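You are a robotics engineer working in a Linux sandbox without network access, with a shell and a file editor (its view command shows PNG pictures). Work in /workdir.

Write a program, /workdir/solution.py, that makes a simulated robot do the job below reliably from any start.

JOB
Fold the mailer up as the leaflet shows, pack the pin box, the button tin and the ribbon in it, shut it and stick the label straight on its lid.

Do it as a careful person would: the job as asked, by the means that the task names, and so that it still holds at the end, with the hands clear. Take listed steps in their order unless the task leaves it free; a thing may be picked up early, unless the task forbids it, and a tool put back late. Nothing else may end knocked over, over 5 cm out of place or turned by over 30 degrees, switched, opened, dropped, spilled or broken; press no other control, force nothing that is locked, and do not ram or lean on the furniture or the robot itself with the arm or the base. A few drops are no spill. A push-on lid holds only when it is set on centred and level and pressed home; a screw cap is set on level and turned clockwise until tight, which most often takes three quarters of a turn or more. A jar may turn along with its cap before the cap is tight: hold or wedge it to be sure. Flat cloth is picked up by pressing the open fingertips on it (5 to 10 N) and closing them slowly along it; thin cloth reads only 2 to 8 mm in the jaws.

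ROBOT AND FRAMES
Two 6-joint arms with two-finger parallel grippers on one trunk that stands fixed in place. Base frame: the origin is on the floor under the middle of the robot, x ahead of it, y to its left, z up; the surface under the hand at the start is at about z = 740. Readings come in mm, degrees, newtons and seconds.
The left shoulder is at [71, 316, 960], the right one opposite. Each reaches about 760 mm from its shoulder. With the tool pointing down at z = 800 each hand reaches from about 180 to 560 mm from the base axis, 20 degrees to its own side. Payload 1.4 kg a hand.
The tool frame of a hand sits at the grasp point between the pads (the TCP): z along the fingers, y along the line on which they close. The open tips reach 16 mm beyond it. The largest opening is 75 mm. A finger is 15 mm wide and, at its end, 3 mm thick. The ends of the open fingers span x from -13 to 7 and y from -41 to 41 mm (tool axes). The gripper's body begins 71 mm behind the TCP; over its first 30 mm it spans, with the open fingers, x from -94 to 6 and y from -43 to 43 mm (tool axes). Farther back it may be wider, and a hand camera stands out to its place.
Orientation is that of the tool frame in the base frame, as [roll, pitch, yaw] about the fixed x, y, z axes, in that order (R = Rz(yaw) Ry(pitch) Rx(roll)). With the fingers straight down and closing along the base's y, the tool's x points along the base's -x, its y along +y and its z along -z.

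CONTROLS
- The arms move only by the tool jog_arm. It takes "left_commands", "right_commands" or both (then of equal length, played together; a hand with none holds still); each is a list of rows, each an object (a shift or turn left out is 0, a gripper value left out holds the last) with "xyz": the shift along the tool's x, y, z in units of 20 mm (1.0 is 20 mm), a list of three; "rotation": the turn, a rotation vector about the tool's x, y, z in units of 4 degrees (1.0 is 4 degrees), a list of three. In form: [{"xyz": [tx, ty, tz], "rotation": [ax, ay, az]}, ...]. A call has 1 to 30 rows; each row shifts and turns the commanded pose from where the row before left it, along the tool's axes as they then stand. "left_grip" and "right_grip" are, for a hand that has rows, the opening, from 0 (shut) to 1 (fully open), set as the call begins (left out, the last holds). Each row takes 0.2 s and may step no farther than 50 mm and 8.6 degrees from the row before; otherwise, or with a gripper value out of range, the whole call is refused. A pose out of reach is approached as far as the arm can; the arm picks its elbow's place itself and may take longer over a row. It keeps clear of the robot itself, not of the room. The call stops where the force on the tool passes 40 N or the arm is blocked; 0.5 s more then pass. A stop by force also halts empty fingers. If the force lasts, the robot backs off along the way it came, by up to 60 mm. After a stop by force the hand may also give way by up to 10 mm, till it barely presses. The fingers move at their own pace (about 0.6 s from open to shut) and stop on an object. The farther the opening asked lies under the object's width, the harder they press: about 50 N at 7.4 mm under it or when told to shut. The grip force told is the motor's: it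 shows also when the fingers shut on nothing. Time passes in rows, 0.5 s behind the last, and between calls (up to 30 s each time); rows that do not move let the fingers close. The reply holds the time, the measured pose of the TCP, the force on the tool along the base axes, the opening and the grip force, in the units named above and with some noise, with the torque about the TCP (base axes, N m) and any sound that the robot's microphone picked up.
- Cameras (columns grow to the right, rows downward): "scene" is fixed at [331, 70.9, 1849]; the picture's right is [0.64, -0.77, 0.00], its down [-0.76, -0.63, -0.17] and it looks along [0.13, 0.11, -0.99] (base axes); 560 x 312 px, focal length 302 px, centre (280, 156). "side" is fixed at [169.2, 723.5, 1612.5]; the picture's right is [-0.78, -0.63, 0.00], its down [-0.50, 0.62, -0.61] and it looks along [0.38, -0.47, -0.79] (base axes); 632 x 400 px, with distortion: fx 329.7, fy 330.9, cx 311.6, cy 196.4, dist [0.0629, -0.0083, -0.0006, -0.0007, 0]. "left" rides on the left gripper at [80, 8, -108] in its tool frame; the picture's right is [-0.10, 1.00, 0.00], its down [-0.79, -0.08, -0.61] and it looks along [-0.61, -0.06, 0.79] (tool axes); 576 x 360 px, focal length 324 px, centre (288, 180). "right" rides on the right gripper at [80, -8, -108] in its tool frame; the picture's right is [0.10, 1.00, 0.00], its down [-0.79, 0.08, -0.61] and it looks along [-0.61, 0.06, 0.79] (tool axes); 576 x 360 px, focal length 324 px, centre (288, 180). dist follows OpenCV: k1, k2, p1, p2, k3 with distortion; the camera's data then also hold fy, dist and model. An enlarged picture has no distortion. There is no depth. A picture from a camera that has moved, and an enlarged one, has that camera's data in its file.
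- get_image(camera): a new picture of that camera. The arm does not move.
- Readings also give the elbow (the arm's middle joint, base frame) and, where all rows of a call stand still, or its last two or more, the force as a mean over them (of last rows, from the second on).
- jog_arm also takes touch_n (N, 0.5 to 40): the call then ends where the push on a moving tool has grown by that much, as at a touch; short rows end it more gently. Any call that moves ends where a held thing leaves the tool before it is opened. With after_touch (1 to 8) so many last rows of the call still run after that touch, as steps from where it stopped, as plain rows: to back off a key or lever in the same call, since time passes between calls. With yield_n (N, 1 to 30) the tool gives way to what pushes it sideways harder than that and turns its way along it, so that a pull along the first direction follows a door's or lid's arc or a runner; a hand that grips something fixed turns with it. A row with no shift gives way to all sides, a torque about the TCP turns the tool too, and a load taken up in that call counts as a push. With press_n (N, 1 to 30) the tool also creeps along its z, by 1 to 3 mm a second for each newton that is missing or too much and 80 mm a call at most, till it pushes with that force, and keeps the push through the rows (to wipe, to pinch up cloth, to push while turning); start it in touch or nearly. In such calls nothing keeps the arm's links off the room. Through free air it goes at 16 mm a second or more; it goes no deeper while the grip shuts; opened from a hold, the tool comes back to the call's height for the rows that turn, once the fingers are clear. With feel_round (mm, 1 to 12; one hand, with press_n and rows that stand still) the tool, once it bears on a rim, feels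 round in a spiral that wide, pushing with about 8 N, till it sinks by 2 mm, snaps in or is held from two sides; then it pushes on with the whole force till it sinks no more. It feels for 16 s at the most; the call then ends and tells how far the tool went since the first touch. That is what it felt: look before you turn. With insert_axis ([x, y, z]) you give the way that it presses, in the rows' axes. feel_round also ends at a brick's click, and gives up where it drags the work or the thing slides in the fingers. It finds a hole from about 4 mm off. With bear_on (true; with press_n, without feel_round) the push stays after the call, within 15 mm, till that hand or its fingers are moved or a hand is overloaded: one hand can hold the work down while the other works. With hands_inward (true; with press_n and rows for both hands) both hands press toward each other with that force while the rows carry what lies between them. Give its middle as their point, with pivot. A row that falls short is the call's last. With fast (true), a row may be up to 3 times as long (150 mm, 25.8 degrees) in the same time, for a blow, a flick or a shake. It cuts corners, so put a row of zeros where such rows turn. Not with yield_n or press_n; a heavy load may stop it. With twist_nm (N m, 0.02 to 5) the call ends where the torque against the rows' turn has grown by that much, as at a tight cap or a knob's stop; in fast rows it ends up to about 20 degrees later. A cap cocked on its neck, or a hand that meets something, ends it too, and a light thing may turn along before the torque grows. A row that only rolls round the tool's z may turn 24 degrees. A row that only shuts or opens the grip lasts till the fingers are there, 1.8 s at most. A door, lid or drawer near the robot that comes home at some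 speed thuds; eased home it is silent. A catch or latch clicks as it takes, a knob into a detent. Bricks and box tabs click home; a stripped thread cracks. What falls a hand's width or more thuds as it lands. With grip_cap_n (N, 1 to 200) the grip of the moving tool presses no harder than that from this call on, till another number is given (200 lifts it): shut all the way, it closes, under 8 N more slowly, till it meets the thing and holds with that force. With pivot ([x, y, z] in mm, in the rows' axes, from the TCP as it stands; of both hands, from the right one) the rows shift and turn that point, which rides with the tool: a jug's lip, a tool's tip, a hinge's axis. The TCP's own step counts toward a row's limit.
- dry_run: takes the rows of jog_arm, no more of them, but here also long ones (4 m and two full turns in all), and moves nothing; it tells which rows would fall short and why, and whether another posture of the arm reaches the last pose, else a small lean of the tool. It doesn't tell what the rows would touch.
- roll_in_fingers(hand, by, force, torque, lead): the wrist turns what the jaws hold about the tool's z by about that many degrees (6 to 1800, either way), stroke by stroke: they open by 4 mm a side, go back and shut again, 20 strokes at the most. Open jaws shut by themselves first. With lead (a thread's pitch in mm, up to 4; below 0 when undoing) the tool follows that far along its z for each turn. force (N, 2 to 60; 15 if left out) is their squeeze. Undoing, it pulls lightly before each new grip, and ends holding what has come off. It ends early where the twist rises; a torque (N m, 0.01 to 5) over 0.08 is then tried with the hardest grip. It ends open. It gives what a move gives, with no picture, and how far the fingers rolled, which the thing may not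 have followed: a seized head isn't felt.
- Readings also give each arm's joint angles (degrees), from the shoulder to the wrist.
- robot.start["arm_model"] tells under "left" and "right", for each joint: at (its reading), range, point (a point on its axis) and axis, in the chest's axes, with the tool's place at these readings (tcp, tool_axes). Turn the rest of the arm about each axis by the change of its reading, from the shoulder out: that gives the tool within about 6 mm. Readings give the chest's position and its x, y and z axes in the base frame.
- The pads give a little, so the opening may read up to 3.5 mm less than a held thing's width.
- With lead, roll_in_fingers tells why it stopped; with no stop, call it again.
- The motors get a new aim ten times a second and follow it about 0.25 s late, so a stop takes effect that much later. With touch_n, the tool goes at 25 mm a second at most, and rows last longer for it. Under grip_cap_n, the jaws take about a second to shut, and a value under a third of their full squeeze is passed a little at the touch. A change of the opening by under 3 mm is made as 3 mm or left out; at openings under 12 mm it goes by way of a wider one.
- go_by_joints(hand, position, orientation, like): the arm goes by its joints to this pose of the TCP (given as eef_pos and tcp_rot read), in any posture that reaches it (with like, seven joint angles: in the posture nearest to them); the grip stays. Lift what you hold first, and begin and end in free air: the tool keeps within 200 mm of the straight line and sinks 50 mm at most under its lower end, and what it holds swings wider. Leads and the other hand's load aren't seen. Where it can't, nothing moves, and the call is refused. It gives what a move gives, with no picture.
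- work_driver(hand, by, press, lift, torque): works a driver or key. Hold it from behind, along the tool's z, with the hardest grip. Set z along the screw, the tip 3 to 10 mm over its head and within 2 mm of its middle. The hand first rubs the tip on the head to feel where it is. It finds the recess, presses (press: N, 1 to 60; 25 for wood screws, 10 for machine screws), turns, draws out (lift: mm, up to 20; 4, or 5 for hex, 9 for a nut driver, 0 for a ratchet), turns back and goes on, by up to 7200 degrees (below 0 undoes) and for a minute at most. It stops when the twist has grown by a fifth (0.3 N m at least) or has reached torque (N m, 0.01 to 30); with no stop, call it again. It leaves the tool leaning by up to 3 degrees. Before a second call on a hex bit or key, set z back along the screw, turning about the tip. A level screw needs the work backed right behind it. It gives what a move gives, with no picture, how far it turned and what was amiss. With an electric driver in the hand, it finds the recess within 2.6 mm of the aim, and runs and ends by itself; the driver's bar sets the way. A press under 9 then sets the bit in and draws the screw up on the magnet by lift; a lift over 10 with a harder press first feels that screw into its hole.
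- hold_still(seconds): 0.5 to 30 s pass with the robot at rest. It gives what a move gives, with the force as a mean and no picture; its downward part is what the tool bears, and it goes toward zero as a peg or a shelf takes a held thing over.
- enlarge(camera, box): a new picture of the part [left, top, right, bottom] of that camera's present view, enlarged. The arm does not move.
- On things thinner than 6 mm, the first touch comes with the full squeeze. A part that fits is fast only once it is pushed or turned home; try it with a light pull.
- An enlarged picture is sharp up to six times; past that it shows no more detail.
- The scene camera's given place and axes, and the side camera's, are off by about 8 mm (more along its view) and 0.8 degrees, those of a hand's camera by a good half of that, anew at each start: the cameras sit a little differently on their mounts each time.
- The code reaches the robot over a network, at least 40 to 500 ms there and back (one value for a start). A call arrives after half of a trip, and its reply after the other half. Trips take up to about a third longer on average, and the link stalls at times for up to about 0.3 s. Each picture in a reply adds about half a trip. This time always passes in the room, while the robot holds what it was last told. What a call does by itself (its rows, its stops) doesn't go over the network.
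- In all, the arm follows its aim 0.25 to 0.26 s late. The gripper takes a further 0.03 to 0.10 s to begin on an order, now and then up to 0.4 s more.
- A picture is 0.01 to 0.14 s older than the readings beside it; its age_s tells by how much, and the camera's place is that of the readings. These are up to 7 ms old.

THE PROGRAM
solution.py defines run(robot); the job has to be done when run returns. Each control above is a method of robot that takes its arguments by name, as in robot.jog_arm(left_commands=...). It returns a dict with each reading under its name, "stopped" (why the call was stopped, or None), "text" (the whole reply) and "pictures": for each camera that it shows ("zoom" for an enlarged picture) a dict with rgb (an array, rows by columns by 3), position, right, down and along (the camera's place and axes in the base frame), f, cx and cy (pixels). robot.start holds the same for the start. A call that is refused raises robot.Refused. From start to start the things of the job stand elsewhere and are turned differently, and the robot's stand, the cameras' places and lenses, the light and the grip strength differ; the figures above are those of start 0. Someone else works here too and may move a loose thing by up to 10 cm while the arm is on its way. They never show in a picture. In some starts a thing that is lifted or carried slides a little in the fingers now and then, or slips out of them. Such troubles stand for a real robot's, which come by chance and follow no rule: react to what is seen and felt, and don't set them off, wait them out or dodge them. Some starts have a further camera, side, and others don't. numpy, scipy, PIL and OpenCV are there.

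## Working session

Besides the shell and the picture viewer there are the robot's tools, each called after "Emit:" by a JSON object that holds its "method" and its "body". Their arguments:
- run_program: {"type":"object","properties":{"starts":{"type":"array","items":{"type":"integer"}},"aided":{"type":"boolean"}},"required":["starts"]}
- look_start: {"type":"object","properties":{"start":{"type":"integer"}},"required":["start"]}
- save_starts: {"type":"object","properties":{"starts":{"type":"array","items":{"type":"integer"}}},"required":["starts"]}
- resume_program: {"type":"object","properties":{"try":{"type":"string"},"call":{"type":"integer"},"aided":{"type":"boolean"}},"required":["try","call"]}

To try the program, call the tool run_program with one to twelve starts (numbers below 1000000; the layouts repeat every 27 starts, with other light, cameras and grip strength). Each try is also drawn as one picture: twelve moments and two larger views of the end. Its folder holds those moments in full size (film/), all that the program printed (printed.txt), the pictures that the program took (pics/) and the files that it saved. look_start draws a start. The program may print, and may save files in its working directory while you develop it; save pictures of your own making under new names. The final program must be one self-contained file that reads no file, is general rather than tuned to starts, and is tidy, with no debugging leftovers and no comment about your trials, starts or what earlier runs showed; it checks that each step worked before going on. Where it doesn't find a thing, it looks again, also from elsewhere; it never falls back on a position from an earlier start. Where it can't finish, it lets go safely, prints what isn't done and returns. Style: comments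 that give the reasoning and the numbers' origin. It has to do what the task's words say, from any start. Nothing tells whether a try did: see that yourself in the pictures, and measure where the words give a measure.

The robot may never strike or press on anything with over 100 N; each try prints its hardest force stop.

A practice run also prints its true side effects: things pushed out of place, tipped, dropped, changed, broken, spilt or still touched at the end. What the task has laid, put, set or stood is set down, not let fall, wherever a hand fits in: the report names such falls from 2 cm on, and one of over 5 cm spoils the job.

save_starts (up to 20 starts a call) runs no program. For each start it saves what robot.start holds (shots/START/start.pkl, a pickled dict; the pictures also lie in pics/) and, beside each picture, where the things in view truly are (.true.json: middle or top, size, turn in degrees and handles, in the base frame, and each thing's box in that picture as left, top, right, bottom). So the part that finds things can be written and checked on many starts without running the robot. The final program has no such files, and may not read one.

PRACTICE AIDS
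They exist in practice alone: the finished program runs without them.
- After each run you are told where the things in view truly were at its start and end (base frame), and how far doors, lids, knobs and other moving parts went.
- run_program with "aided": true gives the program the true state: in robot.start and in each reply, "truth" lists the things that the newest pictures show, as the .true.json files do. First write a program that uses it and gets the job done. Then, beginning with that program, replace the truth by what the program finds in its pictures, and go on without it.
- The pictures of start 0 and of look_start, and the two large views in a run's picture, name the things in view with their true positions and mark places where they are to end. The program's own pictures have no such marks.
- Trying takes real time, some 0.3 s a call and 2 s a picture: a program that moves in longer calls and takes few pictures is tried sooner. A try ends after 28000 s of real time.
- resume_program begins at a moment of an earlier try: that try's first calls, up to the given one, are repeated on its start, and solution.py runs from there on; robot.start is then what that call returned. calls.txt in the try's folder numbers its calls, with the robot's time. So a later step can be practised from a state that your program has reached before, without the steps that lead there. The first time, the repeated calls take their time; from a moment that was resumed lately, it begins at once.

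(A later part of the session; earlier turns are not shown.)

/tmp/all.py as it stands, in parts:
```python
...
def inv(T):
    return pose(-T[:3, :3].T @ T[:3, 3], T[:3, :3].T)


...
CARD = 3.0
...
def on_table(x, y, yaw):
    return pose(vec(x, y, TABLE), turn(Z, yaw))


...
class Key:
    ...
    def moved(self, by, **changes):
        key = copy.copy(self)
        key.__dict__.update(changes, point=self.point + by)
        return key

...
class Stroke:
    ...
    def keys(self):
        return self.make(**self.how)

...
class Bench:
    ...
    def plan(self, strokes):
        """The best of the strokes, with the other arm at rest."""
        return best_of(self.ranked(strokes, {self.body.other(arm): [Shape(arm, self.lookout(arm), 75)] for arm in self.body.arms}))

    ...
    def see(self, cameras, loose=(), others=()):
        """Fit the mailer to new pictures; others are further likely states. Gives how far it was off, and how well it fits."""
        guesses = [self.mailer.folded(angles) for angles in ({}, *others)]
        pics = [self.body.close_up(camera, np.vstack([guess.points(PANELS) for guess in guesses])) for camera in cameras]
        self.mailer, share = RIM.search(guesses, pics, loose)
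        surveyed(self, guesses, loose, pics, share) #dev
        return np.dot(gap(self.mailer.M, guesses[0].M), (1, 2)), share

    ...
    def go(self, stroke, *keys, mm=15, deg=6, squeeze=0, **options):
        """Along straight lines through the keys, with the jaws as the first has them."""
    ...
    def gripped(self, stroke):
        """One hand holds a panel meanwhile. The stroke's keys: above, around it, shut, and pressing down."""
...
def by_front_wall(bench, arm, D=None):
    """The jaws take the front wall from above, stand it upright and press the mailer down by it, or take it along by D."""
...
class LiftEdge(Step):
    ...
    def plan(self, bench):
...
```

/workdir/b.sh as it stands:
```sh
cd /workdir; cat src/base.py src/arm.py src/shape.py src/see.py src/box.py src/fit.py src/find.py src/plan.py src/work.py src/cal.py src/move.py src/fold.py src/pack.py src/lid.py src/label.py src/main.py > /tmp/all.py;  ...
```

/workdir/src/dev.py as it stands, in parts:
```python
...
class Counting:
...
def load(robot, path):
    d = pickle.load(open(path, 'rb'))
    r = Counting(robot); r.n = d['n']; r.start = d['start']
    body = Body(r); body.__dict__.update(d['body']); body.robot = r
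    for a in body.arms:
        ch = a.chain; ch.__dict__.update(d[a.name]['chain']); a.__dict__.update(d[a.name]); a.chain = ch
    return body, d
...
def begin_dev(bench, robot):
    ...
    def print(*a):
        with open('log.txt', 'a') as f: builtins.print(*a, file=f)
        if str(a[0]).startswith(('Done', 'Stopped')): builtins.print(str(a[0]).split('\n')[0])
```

```bash
cd /workdir && cat src/see.py; cat lg; ls runs | tail -5; ls runs/081_start8 | head -20; W=150 ./lg 081 | grep -E "^==" 
```

```text
# ---------------------------------------------------------------------------------------------- pictures

TABLE = 740.0
CARD = 3.0


class Picture:
    def __init__(self, data):
        self.rgb, self.f, self.centre = data['rgb'], data['f'], vec(data['cx'], data['cy'])
        R = Rot.from_matrix(np.column_stack([data['right'], data['down'], data['along']])).as_matrix()
        self.T = pose(data['position'], R)
        self.size = vec(*self.rgb.shape[1::-1])

    def pixels(self, pts):
        p = apply(inv(self.T), pts)
        return self.centre + self.f * p[..., :2] / np.maximum(p[..., 2:], 1)

    def rays(self, px):
        px = np.asarray(px, float)
        return np.concatenate([(px - self.centre) / self.f, np.ones(px.shape[:-1] + (1,))], -1)

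    def on_level(self, px, z):
        d = self.rays(px) @ self.T[:3, :3].T
        return self.T[:3, 3] + d * (z - self.T[2, 3]) / np.minimum(d[..., 2:], -0.02)

    def logs(self):
        return np.log(cv2.GaussianBlur(self.rgb.astype(np.float32), (0, 0), 0.7) + 12).transpose(2, 0, 1)

    def tealness(self):
        """Over 0.2 on the card, under -0.1 on the wood, in light and in shadow."""
        im = cv2.GaussianBlur(self.rgb.astype(np.float32), (0, 0), 0.7)
        return ((im[..., 1] + im[..., 2]) / 2 - im[..., 0]) / (im.mean(2) + 15), im

    def evidence(self):
        """1 on teal card, -1 on bare wood, 0 on whatever may hide either."""
        t, im = self.tealness()
        return np.float32(t > 0.2) - ((t < -0.15) & (im.mean(2) > 50))

    def card_edges(self):
        """Points (to a fraction of a pixel) where card borders on wood: there the red is half way up."""
        t, im = self.tealness()
        k = np.ones((5, 5), np.uint8)
        near = (cv2.dilate(np.uint8(t > 0.2), k) & cv2.dilate(np.uint8((t < -0.05) & (im.mean(2) > 70)), k)) > 0
        hi, lo = cv2.dilate(im[..., 0], k), cv2.erode(im[..., 0], k)
        s, out = im[..., 0] - (hi + lo) / 2, []
        for dy, dx in ((0, 1), (1, 0)):
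            cut = np.s_[:s.shape[0] - dy, :s.shape[1] - dx]
            a, b = s[cut], s[dy:, dx:]
            y, x = np.nonzero((a * b < 0) & near[cut] & (np.abs(a - b) > 0.12 * (hi - lo)[cut]))
            w = a[y, x] / (a[y, x] - b[y, x])
            out.append(np.c_[x + dx * w + 0.5, y + dy * w + 0.5])
        return np.vstack(out)

    def edges(self):
        """Rays to where teal card borders on anything redder (there the red is half way up), and which way that lies."""
        t, im = self.tealness()
        k, red = np.ones((5, 5), np.uint8), im[..., 0]
        hi, lo = cv2.dilate(red, k), cv2.erode(red, k)
        near = (cv2.dilate(t, k) > 0.25) & (cv2.erode(t, k) < 0.4 * cv2.dilate(t, k)) & (hi - lo > 18)
        slope = np.dstack([ndimage.gaussian_filter(red, 1.3, order=order) for order in ((0, 1), (1, 0))])
        s, px, normals = red - (hi + lo) / 2, [], []
        for dy, dx in ((0, 1), (1, 0)):
            cut = np.s_[:s.shape[0] - dy, :s.shape[1] - dx]
            a, b = s[cut], s[dy:, dx:]
            y, x = np.nonzero((a * b < 0) & (near & (np.abs(slope[..., dy]) > np.abs(slope[..., dx])))[cut] & (np.abs(a - b) > 0.12 * (hi - lo)[cut]))
            w = a[y, x] / (a[y, x] - b[y, x])
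            px.append(np.c_[x + dx * w + 0.5, y + dy * w + 0.5])
            normals.append(slope[y, x] / np.linalg.norm(slope[y, x], axis=1, keepdims=True))
        px, normals = np.vstack(px), np.vstack(normals)
        some = np.random.default_rng(0).permutation(len(px))[:900]
        return self.rays(px[some]), normals[some]


# ---------------------------------------------------------------------------------------------- the blank
# The mailer's frame: origin on the table under the middle of the floor panel, x (u) to the right along the long
# side, y (v) toward the lid, z up. The cut was measured from pictures of the flat blank, in mm.

def quarter(cu, cv, r, a0, a1):
    return [(cu + r * cos(a), cv + r * sin(a)) for a in np.linspace(a0, a1, 7)]


def mirrored(half):
    return half + [(-u, v) for u, v in half[::-1]]


EAR = [(90.5, 52.3), (131, 52.9), (134.6, 56.6), (134.6, 92.2), (110, 106.6), (90.5, 107.9)]
WING = [(82.6, 112.8), (97.7, 116.6), (109.3, 124), (122.6, 137.3), (133.8, 152.8), (133.8, 179.7), (82.6, 197.4)]
FLAP = [(77.3, 205)] + quarter(55.3, 237, 22, 0, 90)
FRONT = quarter(0, -110, 10, 90, 0) + [(90.5, -110)]
SIDE = [(90.5, 49.6), (155, 50.4), (155, 46.3), (220.2, 43.2)]
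OUTLINE = mirrored(FRONT + [(u, -v) for u, v in EAR[::-1] + SIDE] + SIDE[::-1] + EAR + [(90.5, 110.5), (82.6, 110.5)]
                   + WING + [(82.6, 205)] + FLAP)
SLOT = [(84.3, -11), (89.3, -11), (89.3, 11), (84.3, 11)]


class Blank:
    """Signed distance from the flat blank's outline, and fits of pictures to it."""
    FINE, CORNER = 3, vec(320, 200)

    def __init__(self):
        mask = np.zeros((560 * self.FINE, 640 * self.FINE), np.uint8)
        for shape, value in ((OUTLINE, 1), (SLOT, 0), ([(-u, v) for u, v in SLOT], 0)):
            cv2.fillPoly(mask, [np.int32((np.array(shape) + self.CORNER) * self.FINE * 16 + 0.5)], value, shift=4)
        inside, outside = (cv2.distanceTransform(m, cv2.DIST_L2, cv2.DIST_MASK_PRECISE) for m in (mask, 1 - mask))
        self.field = cv2.GaussianBlur(outside - inside + 0.5, (0, 0), 1) / self.FINE

    def distance(self, pts):
        return ndimage.map_coordinates(self.field, ((pts[:, :2] + self.CORNER) * self.FINE).T[::-1], output=float, order=1, mode='nearest')

    def misfit(self, camera, rays):
        """How far edge rays pass the outline (of the card's top or bottom face), in mm as seen from 250 mm."""
        d, o = rays @ camera[:3, :3].T, camera[:3, 3]
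        reach = [(z - o[2]) / np.minimum(d[:, 2:], -0.05) for z in (CARD, 0)]
        return np.minimum(*[self.distance(o + d * t) for t in reach]) * 250 / reach[0][:, 0]

    def find(self, pic):
        """The blank's pose from a picture that shows most of it, and the share of edge points that agree."""
        n, parts, stats, _ = cv2.connectedComponentsWithStats(np.uint8(pic.tealness()[0] > 0.2))
        edges = pic.card_edges()
        if n < 2 or len(edges) < 50:
            return None, 0
        card = np.uint8(parts == 1 + np.argmax(stats[1:, 4]))
        edges = edges[cv2.dilate(card, np.ones((7, 7), np.uint8))[tuple(np.int32(edges).T[::-1])] > 0]
        pts = pic.on_level(edges, TABLE + CARD)[::max(1, len(edges) // 400)]
        middle = pic.on_level(np.argwhere(card)[::5, ::-1] + 0.5, TABLE + CARD).mean(0)
        best = None
        for yaw in range(0, 360, 20):
            x = np.r_[(middle - turn(Z, yaw) @ vec(0, 55, 0))[:2], yaw]      # the area's middle is at v = 55
            for scale in (15, 3):
                fit = least_squares(lambda x: self.distance(apply(inv(on_table(*x)), pts)), x, loss='cauchy', f_scale=scale, max_nfev=20)
                x = fit.x
            if best is None or fit.cost < best.cost:
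                best = fit
        return on_table(*best.x), np.mean(np.abs(best.fun) < 4)

    def place_camera(self, camera, rays):
        """The camera pose (in the mailer's frame) near the given one that fits best, and the share that agrees."""
        x = np.zeros(6)
        for scale in (12, 4, 1.5, 0.5):
            x = least_squares(lambda x: np.r_[self.misfit(camera @ nudge(x), rays), x * vec(1, 1, 1, 3, 3, 3) * scale / 40],
                              x, loss='cauchy', f_scale=scale, x_scale=[4, 4, 4, 1, 1, 1], max_nfev=25).x
        return camera @ nudge(x), np.abs(self.misfit(camera @ nudge(x), rays)) < 1


def on_table(x, y, yaw):
    return pose(vec(x, y, TABLE), turn(Z, yaw))


# ---------------------------------------------------------------------------------------------- calibration

TIP_CORNERS = np.array([[5.3, -39, 15.5], [5.3, 39, 15.5]])     # of the open fingers, toward the camera; tool axes


def fingertips(pics, mount):
    """Where the two open fingertips show. They alone stay dark in all pictures of a hand."""
    green = np.percentile([p.rgb[..., 1] for p in pics], 80, axis=0).astype(np.float32)
    c = apply(inv(mount), TIP_CORNERS)
    out = []
    for x, y in np.int32(pics[0].centre + pics[0].f * c[:, :2] / c[:, 2:]):
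        cut = cv2.resize(green[y - 40:y + 50, x - 45:x + 45], None, fx=4, fy=4, interpolation=cv2.INTER_CUBIC)
        level = (np.percentile(cut, 2) + np.median(cut[:80])) / 2
        n, parts, stats, _ = cv2.connectedComponentsWithStats(np.uint8(cut < level))
        if n < 2:
            return None
        rows, cols = np.nonzero(parts == 1 + np.argmax(stats[1:, 4]))
        top = rows < rows.min() + 8
        out.append([x - 45 + (cols[top].mean() + 0.5) / 4, y - 40 + (rows[top].mean() + 0.5) / 4])
    return np.array(out)


def adjust(blank, views, M):
    """Fit the blank's pose and each arm's errors (see Arm.corrected) to views {arm: pictures of the flat blank}.

    Gives these and the misfit that is left, which is about 1 where all is well."""
    seen, tips = {}, {}
    for arm, pics in views.items():
        tips[arm], seen[arm] = fingertips(pics, arm.mount), []
        for pic in pics:
            rays = pic.rays(pic.card_edges())
            rays = rays[::max(1, len(rays) // 350)]
            if len(rays) < 100:
                continue
            camera, good = blank.place_camera(inv(M) @ pic.T, rays)
            if good.mean() > 0.6:
                # What the view tells about its camera's pose, as a weight; play in the joints limits it.
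                J = np.array([blank.misfit(camera @ nudge(e), rays[good]) - blank.misfit(camera @ nudge(-e), rays[good])
                              for e in 0.1 * np.eye(6)]).T / 0.2 / 0.6
                spread = np.linalg.inv(J.T @ J + 1e-4 * np.eye(6)) + np.diag(vec(0.5, 0.5, 0.5, 0.12, 0.12, 0.12) ** 2)
                seen[arm].append((pic.q + FLEX * arm.chain.weight(pic.q), inv(camera), np.linalg.cholesky(np.linalg.inv(spread)).T))
        if len(seen[arm]) < 4:
            return M, [], np.inf
    # Expected sizes of the errors, from the robot's description: motor zeros in degrees, the mount, the base.
    usual = vec(1, 0.7, 0.7, 1.5, 2, 2, 5, 5, 8, 0.5, 0.5, 0.5, 4, 4, 4, 0.7, 0.7, 0.1)

    def unpack(x):
        return M @ pose([x[0], x[1], 0], turn(Z, x[2])), x[3:].reshape(len(seen), -1) * usual

    def residuals(x):
        blank_pose, errors = unpack(x)
        out = [x[3:]]
        for (arm, views_of_arm), e in zip(seen.items(), errors):
            offset, mount, base = arm.corrected(e)
            for q, camera, weight in views_of_arm:
                D = camera @ inv(blank_pose) @ base @ arm.chain.fk(q + offset) @ mount
                out.append(weight @ np.r_[D[:3, 3], np.degrees(cv2.Rodrigues(D[:3, :3])[0].ravel())])
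            if tips[arm] is not None:
                c, pic = apply(inv(mount), TIP_CORNERS), views[arm][0]
                out.append((pic.centre + pic.f * c[:, :2] / c[:, 2:] - tips[arm]).ravel() / 0.4)
        return np.concatenate(out)

    fit = least_squares(residuals, np.zeros(3 + len(usual) * len(seen)))
    fit = least_squares(residuals, fit.x, loss='soft_l1', f_scale=2.5)
    M, errors = unpack(fit.x)
    return M, errors, np.sqrt(np.mean(fit.fun ** 2))
#!/bin/sh
# lg NNN_startS [from-pattern]
f=$(ls -d /workdir/runs/$1* | head -1)/log.txt
sed -n "/${2:-.}/,\$p" $f | grep -v "held thing left" | sed 's/ real [0-9]* cpu [0-9]*//; s/  */ /g; s/\. / /g; s/\.\]/]/g; s/\[ /[/g; s/; the commanded pose is now the measured one//; s/array//; s/^SAVED //' | cut -c1-${W:-210}
079_start8
080_start20
080_start7
080_start8
081_start8
calls.txt
film
film.png
i0068.pkl
i0070.pkl
i0072.pkl
i0074.pkl
i0075.pkl
i0962.pkl
i0970.pkl
i0972.pkl
i0973.pkl
i0974.pkl
i0982.pkl
i1009.pkl
i1010.pkl
i1011.pkl
i1020.pkl
i1053.pkl
i1054.pkl
== lift the right back ear #0 call 76
== fold up the back wall #0 call 96
== fold up the back wall #1 call 149
== fold up the back wall #2 call 170
== lift the right inner wall #0 call 192
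== lift the left inner wall #0 call 214
== lift the right front ear #0 call 234
== fold up the front wall #0 call 258
== fold up the front wall #1 call 278
== fold up the back wall #0 call 305
== fold in the right front ear #0 call 328
== fold in the right back ear #0 call 380
== fold in the right back ear #1 call 411
== fold in the right back ear #2 call 444
== fold in the left front ear #0 call 475
== fold in the left back ear #0 call 522
== fold in the left back ear #1 call 566
== fold in the left back ear #2 call 639
== raise the left side #0 call 673
== raise the right side #0 call 705
== roll the right inner wall over #0 call 756
== roll the right inner wall over #1 call 854
== roll the left inner wall over #0 call 908
== pack the pin box #0 call 954
== pack the pin box #0 call 974
== pack the button tin #0 call 1012
== pack the ribbon #0 call 1056
== fold the right lid wing #0 call 1094
== fold the left lid wing #0 call 1149
== fold the tuck flap #0 call 1189
== shut the lid #0 call 1218
== lay the label on the lid #0 call 1294
== stick the label down straight #0 call 1345
```

```bash
cd /workdir && grep -E "^==" runs/081_start8/log.txt | sed 's/== //' | awk '{print $(NF-4), $(NF-2), $NF}' | tr '\n' ';'; echo; awk '{print $3}' runs/081_start8/calls.txt | sort | uniq -c | sort -rn | head; head -5 runs/081_start8/calls.txt; ls runs/081_start8/pics | wc -l; du -sh runs; df -h /workdir | tail -1
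```

```text
76 98 10;96 130 11;149 228 20;170 272 26;192 329 30;214 365 32;234 396 33;258 430 35;278 466 39;305 527 45;328 586 50;380 707 55;411 768 57;444 843 59;475 909 61;522 1010 65;566 1078 72;639 1244 84;673 1323 87;705 1404 89;756 1518 95;854 1856 103;908 2053 106;954 2195 108;974 2215 110;1012 2278 113;1056 2341 116;1094 2396 120;1149 2527 123;1189 2624 125;1218 2694 128;1294 2849 130;1345 2971 132;
   1365 s
1 0.3 s get_image
2 6.2 s jog_arm
3 13.2 s jog_arm
4 14.3 s jog_arm
5 14.6 s get_image
668
1.6G	runs
/dev/vda        252G  3.1G   79G   4% /
```

```bash
cd /workdir && ls -ld --time-style=full-iso runs/07[7-9]* runs/08* | awk '{print $6,$7,$9}'; for d in runs/080_* runs/078_*; do echo $d; ls -l --time-style=full-iso $d | awk '{print $7,$9}' | sort | sed -n '2p;$p'; grep -h "real" $d/printed.txt | tail -1; tail -1 $d/calls.txt; done; awk '{print $4}' runs/081_start8/calls.txt | sort | uniq -c | sort -rn
```

```text
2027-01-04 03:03:41.517526552 runs/077_start2
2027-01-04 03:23:06.917582265 runs/078_start2
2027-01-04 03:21:47.201578454 runs/078_start20
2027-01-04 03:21:28.445577557 runs/078_start7
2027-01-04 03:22:54.129581654 runs/078_start8
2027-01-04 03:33:20.861611615 runs/079_start8
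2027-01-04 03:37:38.269623921 runs/080_start20
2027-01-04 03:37:39.397623975 runs/080_start7
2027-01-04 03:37:40.413624024 runs/080_start8
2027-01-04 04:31:48.669779311 runs/081_start8
runs/080_start20
00:00:00.000000000 calls.txt
03:37:38.272872634 calcheck.pkl.cache
112 183.3 s jog_arm
runs/080_start7
00:00:00.000000000 calls.txt
03:37:39.401602456 calcheck.pkl.cache
93 173.5 s jog_arm
runs/080_start8
00:00:00.000000000 calls.txt
03:37:40.418413882 calcheck.pkl.cache
120 234.7 s jog_arm
runs/078_start2
00:00:00.000000000 calls.txt
03:23:06.449582243 film
96 165.5 s hold_still
runs/078_start20
00:00:00.000000000 calls.txt
03:21:47.177578453 film
20 41.2 s jog_arm
runs/078_start7
00:00:00.000000000 calls.txt
03:21:28.433577557 film
7 15.8 s go_by_joints
runs/078_start8
00:00:00.000000000 calls.txt
03:22:53.789581637 film
76 153.3 s hold_still
    945 jog_arm
    302 enlarge
     58 hold_still
     32 go_by_joints
     28 get_image
```

```bash
cd /workdir && W=200 ./lg 081 "pack the pin" | sed -n '1,/fold the right lid/p'; W=200 ./lg 081 | head -12
```

```text
== pack the pin box #0 call 954
 * 3.5 left 1 {u: 54, v: -3, tilt: 33, roll: 0} card:3
 * 2.3 left 1 {turned: 0, tilt: 32} reach:8
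 (962) pin box left 0.22 at [511 302 748] by [-12.5 3.2 -3.9] err [8.3 37.3] -3.2
 TROUBLE the pin box was moved
 <969> 0.63 at [411 45] -107 err 1.1 -0.3 0.0 | F=90 B=89 rfe=90 lfe=90 rbe=90 lbe=90 RO=90 LO=91 RT=80 LT=80(78) RI=100 LI=100
 (970) pin box scene 0.05 at [495 290 748] by [-25.9 16.9 88.6] err [-7.3 26.2] 89.3
 (972) pin box scene 0.78 at [501 264 740] by [0 1.2 -1 ] err [-1.7 -0.3] 1.5
 (973) button tin scene 0.54 at [591 292 748] by [0.1 0 0 ] err [-0.4 -0.9] -0.0
 (974) ribbon scene 0.82 at [441 333 748] by [0.5 0 0 ] err [-0.1 0.2] 0.0
== pack the pin box #0 call 974
 * 3.4 left 1 {u: 54, v: -3, tilt: 33, roll: 0} card:3
 * 0.0 left 1 {turned: 0, tilt: 37} 
 (982) pin box left 0.46 at [502 257 740] by [-6.2 -2.4 -4.9] err [-0.2 -6.8] -3.4
 <992> 0.62 at [411 45] -107 err 0.7 -0.4 -0.1 
 [1002] down [52.9 -1.6 12.3] tip [52.9 -4 12.8] w 35.4 f [1 1.5 -3.6]: F=90 B=89 rfe=89 rbe=89 RO=90 RT=82 RI=97 LI=102 | M 0.6 3.6 -0.2 heard: click
 <1008> 0.54 at [411 45] -107 err 0.8 -0.3 -0.1 | F=90 B=89 rfe=90 lfe=90 rbe=90 lbe=90 RO=90 LO=91 RT=80 LT=80(78) RI=100(97) LI=100
 (1009) pin box scene 0.71 at [380 3 743] by [14.5 -3.2 -3.9] err [-1.3 -0.2] -2.1
 (1010) button tin scene 0.54 at [591 293 748] by [0 0.7 0 ] err [-0.4 -1.2] -0.0
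 (1011) ribbon scene 0.82 at [440 334 748] by [-0.5 0.7 0 ] err [-0.6 -0.1] 0.0
k14 call 1012
== pack the button tin #0 call 1012
 * 3.3 left 1 {u: -51, v: 7, tilt: 37, roll: 0} card:2
 * 0.0 left 1 {turned: 105, tilt: 37} 
 (1020) button tin left 0.69 at [597 286 748] by [5.5 -7 0 ] err [5.1 -8.2] -0.0
 <1032> 0.58 at [411 45] -108 err 0.7 -0.5 -0.2 
 [1046] down [-49.9 8.7 13.4] tip [-51.4 5 12.7] w 44.0 f [-0.1 1.4 -2.2]: F=90 B=89 lfe=89 lbe=89 LO=90 LT=78 RI=97 LI=102 | M -0.8 0.5 0.2 heard: click
 <1052> 0.52 at [412 44] -108 err 0.8 -0.4 0.1 | F=90 B=89 rfe=90 lfe=90 rbe=90 lbe=90 RO=91 LO=91 RT=80(82) LT=80(78) RI=100(97) LI=100
 (1053) pin box scene 0.72 at [380 3 743] by [0 0 1] err [-0.9 -0.7] -1.1
 (1054) button tin scene 0.55 at [423 93 743] by [-3.7 10 0 ] err [-1.9 -1.5] -0.0
 (1055) ribbon scene 0.82 at [440 334 748] by [0 0 0] err [-0.6 -0.1] 0.0
k15 call 1056
== pack the ribbon #0 call 1056
 * 13.5 left 1 {u: 4, v: 7, tilt: 33, roll: 0} things:-4 card:-0
 * 0.0 left 1 {turned: 90, tilt: 37} 
 (1061) ribbon left 0.81 at [440 327 748] by [0 -7 0] err [-0.6 -7.1] 0.0
 <1073> 0.55 at [412 44] -108 err 0.7 -0.5 0.1 
 [1084] down [3.9 8.3 8.7] tip [2.6 5.7 10.5] w 47.0 f [0.6 2.4 -4.8]: F=90 B=89 rfe=89 lfe=89 rbe=89 RO=90 LO=90 RT=82 RI=97 LI=102 | M -1.0 0.5 -0.0 heard: click
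 <1090> 0.48 at [411 43] -108 err 0.9 -0.6 0.0 | F=90 B=89 rfe=90 lfe=90 rbe=90 lbe=90 RO=91 LO=92 RT=79(82) LT=80(78) RI=99 LI=100
 (1091) pin box scene 0.70 at [379 -1 743] by [-0.5 3 -2.7] err [-1.1 -0.4] -2.8
 (1092) button tin scene 0.55 at [423 94 743] by [2.5 0.7 0 ] err [-1.5 -0.8] -0.0
 (1093) ribbon scene 0.84 at [409 41 743] by [0 7.6 0 ] err [-0.5 -1.1] 0.0
k16 call 1094
== fold the right lid wing #0 call 1094
calibrated True [350.2 26.9] -118.9 1.01
scene 0.72 [5.5 0.4 9.6] corr [-6 7.4 0 ] 1.39
 (68) label scene 0.86 at [416 -319 815] by [0 0 0.7] err [0.1 -0.3] -0.2
 (70) pin box scene 0.76 at [516 313 748] by [0.5 0.5 2.7] err [-0.4 0.8] -0.4
 (72) button tin scene 0.54 at [591 292 748] by [-0.7 0 0 ] err [-0.5 -0.9] -0.0
 (74) ribbon scene 0.82 at [440 333 748] by [-0.8 0 0 ] err [-0.6 0.2] 0.0
 (75) board scene 0.37 at [515 313 740] by [-0.5 -0.5 0 ] err [-0.9 0.7] -0.4
k00 call 76
== lift the right back ear #0 call 76
 * 1.5 left 1 {deg: 60, tilt: 8} 
 <80> 0.53 at [350 27] -119 err -0.1 0.0 -0.0 
 [91] tipped tip [84 73.4 7.7] w 41.6 f [-0.9 -0.1 -19.3]: rbe=60 | M -5.8 -0.3 0.1 
```

```bash
cd /workdir && ls runs/081_start8/pics | grep -v json | awk -F_ '$1>=225 && $1<=275' | tr '\n' ' '; grep -nE "enlarge|get_image" runs/081_start8/calls.txt | awk -F: '{n++; if ($1>=980 && $1<=1093) printf "%d:%d ", n, $1}'; cat t5.py; cat t7.py; cat lib.py
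```

```text
226_zoom.png 227_zoom.png 228_zoom.png 233_zoom.png 234_zoom.png 245_zoom.png 250_zoom.png 251_zoom.png 252_zoom.png 255_zoom.png 256_zoom.png 267_zoom.png 272_zoom.png 273_zoom.png 274_zoom.png 238:982 239:991 240:992 241:1002 242:1006 243:1007 244:1008 245:1009 246:1010 247:1011 248:1020 249:1031 250:1032 251:1046 252:1050 253:1051 254:1052 255:1053 256:1054 257:1055 258:1061 259:1072 260:1073 261:1084 262:1088 263:1089 264:1090 265:1091 266:1092 267:1093 from lib import *
import glob,sys
rows=[]
for a in sys.argv[1:]:
    r,n=a.split('/'); f=glob.glob(f'runs/{r}*/v{int(n):04d}.pkl')[0]
    d=pickle.load(open(f,'rb')); pics=[]
    for p in d['pics']:
        q=Picture.__new__(Picture); q.__dict__.update(p); pics.append(q)
    g=Mailer(*d['guess']); t=Mailer(*d['true'])
    print(a,{SHORT[k]:round(v) for k,v in g.angles.items() if abs(v)>1})
    ims=[]
    for p in pics:
        im=p.rgb[...,::-1].copy()
        P,_,_=RIM.seen(Mailer(*d['found']) if 'found' in d else t,p.T[:3,3])
        for x in p.pixels(P): cv2.circle(im,tuple(np.int32(x).tolist()),1,(0,0,255),-1)
        ims.append(cv2.resize(im,(576,360)))
    rows.append(np.hstack(ims+[0*ims[0]]*(3-len(ims))))
cv2.imwrite('m1.png',np.vstack(rows))
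from lib import *
import glob,sys
def P(d): q=Picture.__new__(Picture); q.__dict__.update(d); return q
rows=[]
for f in sorted(glob.glob(f'runs/{sys.argv[1]}_*/calcheck.pkl')):
    d=pickle.load(open(f,'rb')); ims=[]
    for c in d['checks']:
        p=P(c['pic']); im=cv2.resize(p.rgb[...,::-1],None,fx=2,fy=2); im=np.uint8(255*(im/255)**0.6)
        for s in (1,-1):
            pts=[(6,s*c['w']/2,-20),(6,s*c['w']/2,0),(-6,s*c['w']/2,0),(-22.7,s*c['w']/2,-20)]
            cv2.polylines(im,[np.int32(2*p.pixels(apply(c['T'],pts)))],False,(0,0,255),1)
        x,y=np.int32(2*p.pixels(c['T'][:3,3])); im=im[y-125:y+125,x-125:x+125].copy()
        cv2.putText(im,f[9:16]+c['arm']+' %.1f px/mm'%(2*p.f/np.linalg.norm(p.T[:3,3]-c['T'][:3,3])),(2,12),0,.45,(0,255,255)); ims.append(im)
    rows.append(np.hstack(ims+[0*ims[0]]*(6-len(ims))))
cv2.imwrite('m1.png',np.vstack(rows))
import re
_s=open('/workdir/solution.py').read()
exec(compile(_s,'solution.py','exec'))
```

```bash
cd /workdir && cat > t.py <<'E'
from lib import *
ims=[]
for n in (992,1032,1073):
    d=pickle.load(open(f'runs/081_start8/v{n:04d}.pkl','rb'))
    ims+= [cv2.resize(p['rgb'][...,::-1],(576,360)) for p in d['pics'][1:]]
for n in (982,1020,1061):
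    d=pickle.load(open(f'runs/081_start8/i{n:04d}.pkl','rb')); ims.append(cv2.resize(d['pic']['rgb'][...,::-1],(576,360)))
cv2.imwrite('m1.png',np.vstack([np.hstack(ims[:3]),np.hstack(ims[3:])]))
E
python3 t.py; ls runs/081_start8/pics | sed 's/.*_//' | sort | uniq -c
```

```text
     10 left.json
     10 left.png
     10 right.json
     10 right.png
     11 scene.json
     11 scene.png
      1 side.json
      1 side.png
    302 zoom.json
    302 zoom.png
```

View /workdir/m1.png

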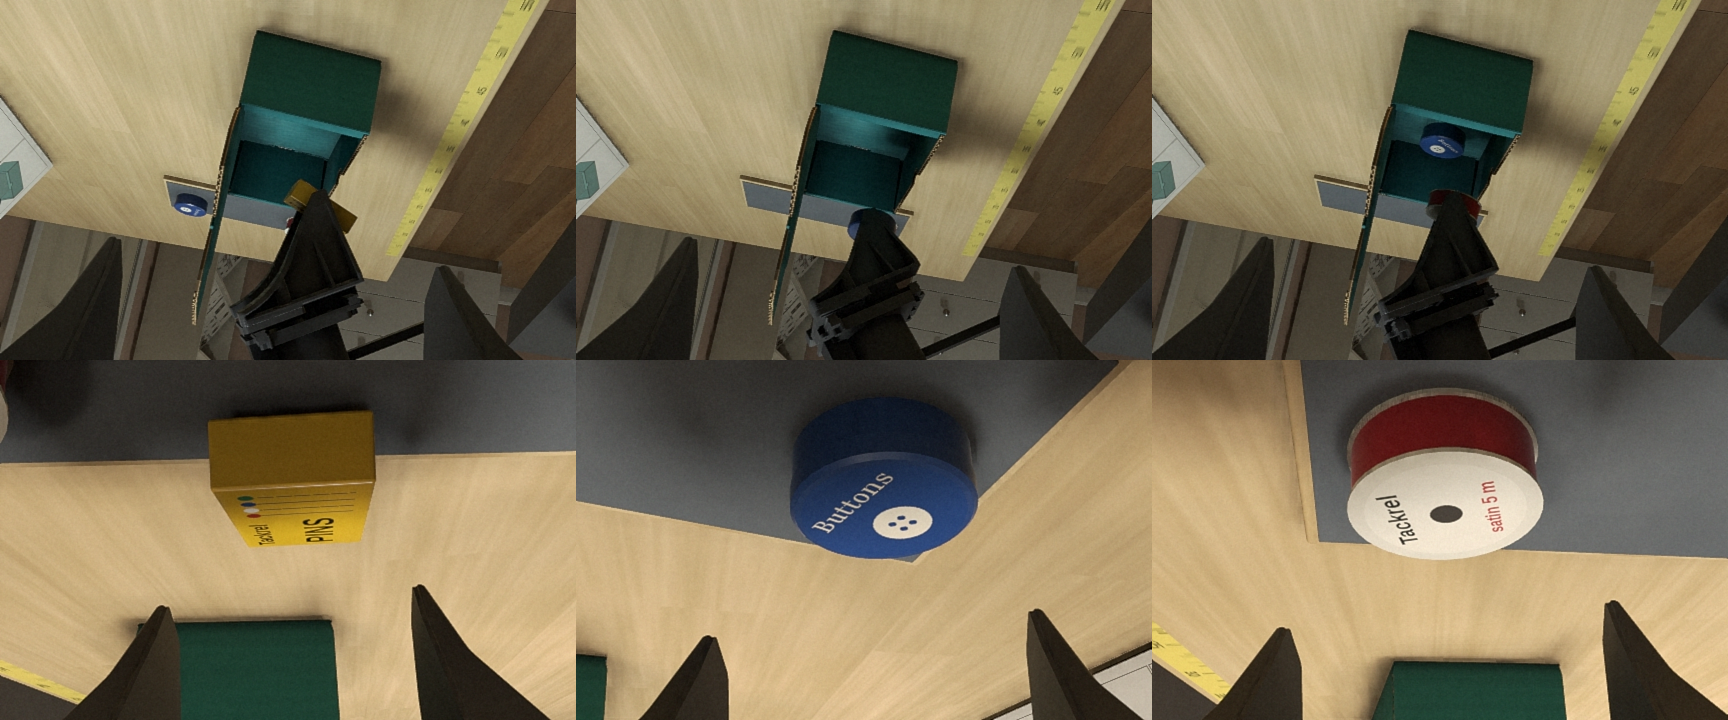

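```bash
cd /workdir && W=170 ./lg 081 "k04 call" | sed -n '1,/pack the pin/p' | grep -vE "^ <[0-9]+> [0-9.]+ at [^|]*$" | sed 's/ err [-0-9. ]*|/ |/; s/ heard:.*/ C/' | cut -c1-165
```

```text
k04 call 305
== fold up the back wall #0 call 305
 * 0.0 right 1 (56, -1, ([[79, 160], [-4, -53]])) 
 [317] held tip [99.4 22.3 33.3] w 2.2 f [0.3 -0.1 -11 ]: F=75 B=149 rfe=2 rbe=-48 RO=2 RI=22 | M 0.2 -22.1 7.3 tilt 1 
 <324> 0.57 at [334 66] -59 | F=75 B=88 rfe=4 rbe=-11 lbe=-22 RI=21 LI=21
 <327> 0.58 at [334 66] -59 | F=75 B=88 rfe=4 rbe=-11 lbe=-22 RI=21 LI=21
k05 call 328
== fold in the right front ear #0 call 328
 here 19.3 free 8.2 best 8.2 after 2
 * move [425 40] -60 x1.0 right 1 {u: 55, tilt: 34} 
 <346> 0.53 at [421 42] -59 | F=75 B=86 rfe=3 rbe=-11 lbe=-23 RI=22 LI=21
 * 7.7 right 1 {toward: -21, tilt: 50} card:2
 * 7.7 left -1 {u: 45, tilt: 42} 
 [369] [66.7 -19.2 11.9] [-2.3 -1.2 -1.4] tip [58.1 -24.4 5.5] w 0.0 f [0.3 -1.2 0.7]: F=88 B=85 rfe=156 rbe=-12 lbe=-23 RI=22 | M -1.8 2.2 -0.2 
 <379> 0.54 at [421 45] -58 | F=74 B=86 rfe=92 rbe=-11 lbe=-23 RI=22 LI=22
k06 call 380
== fold in the right back ear #0 call 380
 * 10.3 right 1 {toward: -36, tilt: 50} card:-1
 * 10.3 left -1 {u: 55, slant: 25} 
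 TROUBLE the right arm cannot reach its work
 <411> 0.54 at [421 44] -57 | F=74 B=90 rfe=92 rbe=-11 lbe=-23 RI=22 LI=22
== fold in the right back ear #1 call 411
 * 15.6 right 1 {toward: -36, tilt: 56} card:-4
 * 15.6 left -1 {u: 55, slant: 25} 
 [434] [64.6 21.8 11.7] [-2.3 1.2 -1.4] tip [109.5 40.8 17.4] w 0.0 f [-10.4 2.8 -3.6]: LID=7 rfe=92 rbe=-17 lbe=-23 RO=2 RI=34 | M -29.4 -26.3 -2.1 tilt 2 
 <444> 0.53 at [400 45] -57 | F=74 B=86 rfe=93 rbe=-11 lbe=-22 RI=21 LI=22
== fold in the right back ear #2 call 444
 * 12.1 right 1 {toward: -36, tilt: 50} card:-2
 * 12.1 left -1 {u: 55, slant: 25} 
 [464] [64.7 21.6 11.7] [-2.3 1.2 -1.4] tip [59.2 19.5 5.4] w 0.0 f [-0 -0.2 2 ]: F=74 B=88 LID=4 rfe=95 rbe=132 | M -4.8 2.5 0.1 
 <474> 0.51 at [399 49] -56 | F=73 B=87 rfe=93 rbe=80 lbe=-22 RI=21 LI=22
k07 call 475
== fold in the left front ear #0 call 475
 here inf free 8.0 best 8.0 after 0
 * move [425 40] -90 x1.0 left -1 {u: 55, tilt: 34} 
 <492> 0.50 at [428 44] -89 | F=73 B=85 rfe=93 rbe=79 lbe=-23 RI=22 LI=22
 * 7.8 left -1 {toward: -21, tilt: 50} card:2
 * 7.8 right 1 {u: 45, tilt: 42} 
 [511] [66.7 -19.2 11.9] [-2.3 -1.2 -1.4] tip [67 -29 6.8] w 0.0 f [-0.9 -1 1.1]: F=90 B=85 rfe=92 lfe=148 rbe=77 lbe=-23 LI=21 | M -0.4 -2.1 0.2 
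 <521> 0.51 at [428 45] -89 | F=74 B=85 rfe=93 lfe=90(87) rbe=79 lbe=-23 RI=22 LI=22
k08 call 522
== fold in the left back ear #0 call 522
 here inf free 12.0 best 12.0 after 0
 * move [425 0] -90 x1.0 left -1 {u: 55, tilt: 34} 
 <542> 0.51 at [431 8] -88 | F=73 B=83 rfe=93 lfe=90(87) rbe=78 lbe=-24 RI=22 LI=22
 here inf free 12.0 best 14.6 after 2
 * move [395 0] -90 x1.0 left -1 {u: 55, tilt: 34} 
 <563> 0.51 at [405 6] -88 | F=72 B=81 rfe=93 lfe=90(87) rbe=78 lbe=-24 RI=22 LI=21
 TROUBLE the hands have no room for it
 <566> 0.51 at [406 6] -88 | F=72 B=81 rfe=93 lfe=90 rbe=78 lbe=-24 RI=22 LI=21
== fold in the left back ear #1 call 566
 here inf free inf best 26.7 after 2
 * move [395 0] -90 x1.0 left -1 {u: 55, tilt: 34} 
 <586> 0.52 at [402 5] -89 | F=72 B=81 rfe=93 lfe=90 rbe=78 lbe=-24 RI=22 LI=21
 here inf free inf best 10.3 after 6
 * move [425 0] -105 x1.0 left -1 {u: 55, tilt: 34} 
 <606> 0.52 at [423 4] -104 | F=71 B=79 rfe=93 lfe=90(87) rbe=78 lbe=-24 RI=22 LI=21
 * 12.7 left -1 {toward: -36, tilt: 50} card:-2
 * 12.7 right 1 {u: 55, slant: 35} 
 [629] [64.7 21.7 11.8] [-2.3 1.2 -1.4] tip [66.6 13.5 4.9] w 0.0 f [-2 1.3 1.3]: F=72 B=87 LID=5 lfe=95 lbe=118 LI=21 | M 2.6 2.6 -0.3 
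 <639> 0.51 at [428 2] -105 | F=70 B=79 rfe=93 lfe=90(87) rbe=78 lbe=72(69) RI=22 LI=22
== fold in the left back ear #2 call 639
 * 12.5 left -1 {toward: -36, tilt: 50} card:-2
 * 12.5 right 1 {u: 55, slant: 35} 
 [662] [64.7 21.6 11.8] [-2 1.1 -1.2] tip [66.2 16.1 7.1] w 0.0 f [-1.8 0.8 0.4]: F=71 B=89 lfe=87 lbe=130 | M -0.4 -1.0 -0.1 
 <672> 0.50 at [430 5] -105 | F=69 B=80 rfe=92 lfe=88(84) rbe=78 lbe=80(77) RI=22 LI=21
k09 call 673
== raise the left side #0 call 673
 * 6.0 left -1 {toward: -15, tilt: 49, roll: -90} things:3 card:3
 * 6.0 right 1 {u: 45, tilt: 42} 
 [694] [98.3 0.3 43.9] tip [93.6 -2 56.4] w 0.0 f [-1.9 -0.4 0.1]: F=90 rfe=92 lfe=89 rbe=77 lbe=89 LO=90 LI=24 | M 3.0 0.1 -1.3 
 <704> 0.53 at [430 1] -106 | F=69 B=79 rfe=93 lfe=89 rbe=78 lbe=80(89) LO=49 RI=22 LI=24
k10 call 705
== raise the right side #0 call 705
 here 15.7 free 5.6 best 9.3 after 4
 * move [425 0] -120 x1.0 right 1 {u: 55, tilt: 34} 
 <722> 0.63 at [428 1] -120 | F=68 B=79 rfe=93 lfe=89 rbe=78 lbe=79 LO=49 RI=23 LI=24
 * 9.4 right 1 {toward: 0, tilt: 49, roll: -30} trunk:7 card:1
 * 9.4 left -1 {u: 55, tilt: 34} card:9
 [745] [99.2 0.5 44.1] tip [84.1 2.9 61.6] w 0.0 f [-3.3 0.7 -3.1]: F=91 rfe=92 lfe=87 rbe=86 RO=78 LO=48 RI=29 | M -28.3 -1.5 4.2 
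 <755> 0.59 at [436 26] -118 | F=67 B=78 rfe=93 lfe=89 rbe=78 lbe=79 RO=42 LO=49 RI=23(28) LI=24
k11 call 756
== roll the right inner wall over #0 call 756
 here 26.6 free 5.2 best 8.7 after 3
 * move [395 40] -105 x1.0 right 1 {u: 55, tilt: 34} 
 <771> 0.63 at [406 38] -106 | F=66 B=78 rfe=93 lfe=89 rbe=78 lbe=79 RO=41 LO=48 RI=23(28) LI=24
 * 9.2 right 1 {pitch: 30, v: 7} reach:5 things:2 card:3 touched:4
 * 9.2 left -1 {u: 55, tilt: 42} card:4 arm:6
 [808] 15 tip [93.9 17.8 13.8] w 18.9 f [2.2 1.5 -10.3]: F=90 rfe=90 lfe=87 rbe=90 lbe=77 RO=90 LO=48 RT=62 RI=118 | M 1.6 3.6 1.3 
 [824] 18 tip [93.1 17.1 15 ] w 18.6 f [1.8 2.2 -14.6]: F=90 rfe=90 lfe=87 rbe=90 lbe=77 RO=90 LO=48 RT=62 RI=118 | M 1.3 4.1 1.1 
 [840] 20 tip [91.1 19.4 13.8] w 18.6 f [2.1 1.2 -15.6]: F=89 rfe=90 lfe=87 rbe=90 lbe=77 RO=90 LO=48 RT=68 RI=112 | M -0.4 5.5 1.2 
 <854> 0.60 at [405 42] -106 | F=66 B=80 rfe=93(89) lfe=89 rbe=78 lbe=79 RO=53 LO=48 RT=39 RI=69(72) LI=24
== roll the right inner wall over #1 call 854
 * 8.8 right 1 {pitch: 30, v: 7} reach:6 things:3 card:3 touched:4
 * 8.8 left -1 {u: 55, tilt: 42} card:4 arm:6
 [884] 15 tip [89.3 24.3 15.8] w 17.8 f [2.4 0 -11.9]: F=89 rfe=90 lfe=87 rbe=90 lbe=81 RO=90 LO=44 RT=73 RI=107 | M -2.6 3.0 0.3 
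 (895) C
 [896] 18 tip [83.7 24.6 15.6] w 15.1 f [1.8 0.7 -17.4]: F=89 rfe=89 lfe=87 rbe=89 lbe=83 RO=90 LO=44 RT=81 RI=99 | M -6.7 4.7 -0.2 C
 <907> 0.61 at [406 49] -106 | F=90 B=88 rfe=90 lfe=88 rbe=90 lbe=80(83) RO=91 LO=45 RT=80 RI=100(97) LI=24
k12 call 908
== roll the left inner wall over #0 call 908
 * 4.7 left -1 {pitch: 42, v: 15} card:3 touched:4
 * 4.7 right 1 {u: 45, tilt: 42} card:7
 (938) C
 [939] 15 tip [88.8 23.9 12.5] w 17.3 f [4 -2.4 -8.6]: F=89 rfe=89 lfe=90 lbe=90 RO=90 LO=90 RT=82 LT=80 RI=97 LI=100 | M 1.7 3.5 -1.4 C
 <953> 0.62 at [411 45] -107 | F=90 B=89 rfe=90 lfe=90 rbe=90 lbe=90 RO=91 LO=90 RT=80 LT=80(78) RI=100(97) LI=100
k13 call 954
== pack the pin box #0 call 954
```

```bash
cd /workdir
cat > exp.py <<'E'
RESUME = '081_start8/k05.pkl'
def run(robot):
    robot = Counting(robot)
    robot.start = pickle.load(open('/workdir/runs/' + RESUME, 'rb'))['start']
    bench, first = begin_dev(None, robot)
    r = bench.body.robot
    def tr(tag):
        rep = r.enlarge(camera='scene', box=[200, 60, 380, 200]); s = {t['name']: t for t in rep['truth']}
        print(f"  {tag}: F {s['mailer front wall']['now']} B {s['mailer back wall']['now']} L {s['mailer lid']['now']} tilt {s['mailer']['tilt']}", end='')
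    for name, goal, push, mm, deg in (('slow', (425, 40, -75), 1, 4, 1.5), ('normal', (425, 0, -95), 1, 15, 6), ('push6', (425, 40, -75), 6, 15, 6), ('slow6', (425, 0, -95), 6, 4, 1.5), ('normal', (425, 40, -75), 1, 15, 6)):
        D = inv(bench.mailer.M) @ on_table(*goal)
        _, stroke = bench.plan([s for arm in bench.body.arms for s in by_front_wall(bench, arm, D)])
        stroke.keys[3:8] = [k.moved(0, push=-push * Z) for k in stroke.keys[3:8]]
        print(name, stroke.arm.name, stroke.how)
        with bench.gripped(stroke):
            tr('up')
            bench.go(stroke, *stroke.keys[4:8], squeeze=CARD, mm=mm, deg=deg)
            tr('there')
        tr('free'); print()
        bench.see(('scene',))
E
sh b.sh
```

```text
(no output)
```

Emit:
{"method": "resume_program", "body": {"try": "081_start8", "call": 328, "aided": true}}

```text
start 8: the program ran to its end; ended at 784 s after 79 calls; force stops 0; side effects: none; picture: runs/082_start8/film.png
truly, at the start (base frame, mm): mailer middle [356.0, 19.0, 741.0], turned -120.0 degrees; pin box middle [529.0, 301.0, 756.0], turned 80.0 degrees; mailer inside top [359.0, 17.0, 743.0], turned -120.0 degrees; button tin middle [604.0, 280.0, 756.0], turned 62.0 degrees; ribbon middle [454.0, 323.0, 756.0], turned 94.0 degrees; label middle [413.0, -328.0, 815.0], turned -117.0 degrees; mailer right front ear middle [232.0, -37.0, 741.0], turned to -0.0 degrees (shut 90.0, open 0.0); mailer right outer wall middle [293.0, -88.0, 741.0], turned to -0.0 degrees (shut 90.0, open 0.0); mailer right wall top middle [276.0, -117.0, 741.0], turned to 0.0 degrees (shut 90.0, open 0.0); mailer right inner wall middle [260.0, -145.0, 741.0], turned to 0.0 degrees (shut 90.0, open 0.0); mailer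 front wall middle [287.0, 59.0, 741.0], turned to -0.0 degrees (shut 90.0, open 0.0); mailer right back ear middle [367.0, -116.0, 741.0], turned to 0.0 degrees (shut 90.0, open 0.0); mailer back wall middle [425.0, -21.0, 741.0], turned to 0.0 degrees (shut 90.0, open 0.0); mailer left front ear middle [345.0, 155.0, 741.0], turned to -0.0 degrees (shut 90.0, open 0.0); mailer right lid wing middle [439.0, -150.0, 741.0], turned to 0.0 degrees (shut 90.0, open 0.0); mailer lid middle [492.0, -60.0, 741.0], turned to -0.0 degrees (shut 90.0, open 0.0)
truly, at the end (base frame, mm): mailer middle [439.0, 28.0, 742.0], turned -77.0 degrees; pin box middle [522.0, 273.0, 756.0], turned 78.0 degrees; mailer inside top [443.0, 29.0, 743.0], turned -77.0 degrees; button tin middle [604.0, 280.0, 756.0], turned 62.0 degrees; ribbon middle [454.0, 323.0, 756.0], turned 94.0 degrees; label middle [413.0, -328.0, 815.0], turned -117.0 degrees; mailer right front ear middle [408.0, -93.0, 769.0], turned to 2.5 degrees (shut 90.0, open 0.0); mailer front wall middle [381.0, 15.0, 770.0], turned to 70.9 degrees (shut 90.0, open 0.0); mailer right outer wall middle [467.0, -93.0, 742.0], turned to 0.2 degrees (shut 90.0, open 0.0); mailer right wall top middle [475.0, -126.0, 742.0], turned to 1.0 degrees (shut 90.0, open 0.0); mailer right inner wall middle [481.0, -155.0, 754.0], turned to 22.5 degrees (shut 90.0, open 0.0); mailer right back ear middle [522.0, -66.0, 769.0], turned to -11.6 degrees (shut 90.0, open 0.0); mailer right lid wing middle [535.0, -56.0, 847.0], turned to -0.8 degrees (shut 90.0, open 0.0); mailer back wall middle [493.0, 41.0, 771.0], turned to 77.0 degrees (shut 90.0, open 0.0); mailer lid middle [511.0, 45.0, 847.0], turned to -1.0 degrees (shut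 90.0, open 0.0); mailer tuck flap middle [528.0, 49.0, 919.0], turned to 0.0 degrees (shut 90.0, open 0.0)
truly, parts that move: mailer right front ear turns from 90 (shut) to 0 (open) degrees: -0 at the start, -20.2 to 49.8 on the way, 2.5 at the end; mailer right outer wall turns from 90 (shut) to 0 (open) degrees: -0 at the start, -0.1 to 3.2 on the way, 0.2 at the end; mailer right wall top turns from 90 (shut) to 0 (open) degrees: 0 at the start, -0.6 to 4.2 on the way, 1 at the end; mailer right inner wall turns from 90 (shut) to 0 (open) degrees: 0 at the start, 0 to 50.4 on the way, 22.5 at the end; mailer front wall turns from 90 (shut) to 0 (open) degrees: -0 at the start, -0 to 128.4 on the way, 70.9 at the end; mailer right back ear turns from 90 (shut) to 0 (open) degrees: 0 at the start, -48.3 to 62 on the way, -11.6 at the end; mailer back wall turns from 90 (shut) to 0 (open) degrees: 0 at the start, 0 to 149.3 on the way, 77 at the end; mailer left front ear turns from 90 (shut) to 0 (open) degrees: -0 at the start, -0 to 5.6 on the way, 0.4 at the end
slow right {'u': 55, 'tilt': 34}
  <332> 0.53 at [334.  66.] -59 err 0.3 -1.0 0.0 
  up: F 89.5 B 87.5 L -0.9 tilt 0  there: F 90.3 B 82.9 L -0.8 tilt 0  free: F 75.4 B 82.9 L -0.8 tilt 0
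  <347> 0.71 at [424.  44.] -75 err -0.2 -0.2 0.1 
normal right {'u': 55, 'tilt': 34}
  <350> 0.57 at [424.  44.] -75 err 0.0 -0.4 0.1 
  up: F 89.1 B 82.8 L -0.8 tilt 0  there: F 88.6 B 82.2 L -0.8 tilt 0  free: F 74.6 B 82.1 L -0.8 tilt 0
  <362> 0.74 at [432.   3.] -94 err -0.6 -0.0 0.1 
push6 right {'u': 55, 'tilt': 34}
  <365> 0.58 at [432.   3.] -94 err -0.4 0.0 0.1 
  up: F 89.8 B 82.1 L -0.8 tilt 0  there: F 90.2 B 79.1 L -1.0 tilt 0  free: F 73.8 B 79.1 L -1.0 tilt 0
  <378> 0.76 at [432.  35.] -76 err -0.5 0.3 -0.0 
slow6 right {'u': 55, 'tilt': 34}
  <381> 0.56 at [432.  35.] -76 err -0.3 0.2 -0.0 
  up: F 89.9 B 79.1 L -0.9 tilt 0  there: F 87.0 B 78.5 L -0.9 tilt 0  free: F 72.3 B 78.5 L -0.9 tilt 0
  <393> 0.76 at [435.   3.] -94 err -0.6 0.3 -0.0 
normal right {'u': 55, 'tilt': 34}
  <396> 0.57 at [434.   3.] -94 err -0.3 0.2 -0.0 
  up: F 88.5 B 78.5 L -0.9 tilt 0  there: F 88.8 B 77.0 L -1.0 tilt 0  free: F 70.9 B 77.0 L -1.0 tilt 0
  <407> 0.83 at [433.  38.] -75 err -0.6 0.5 0.0
```

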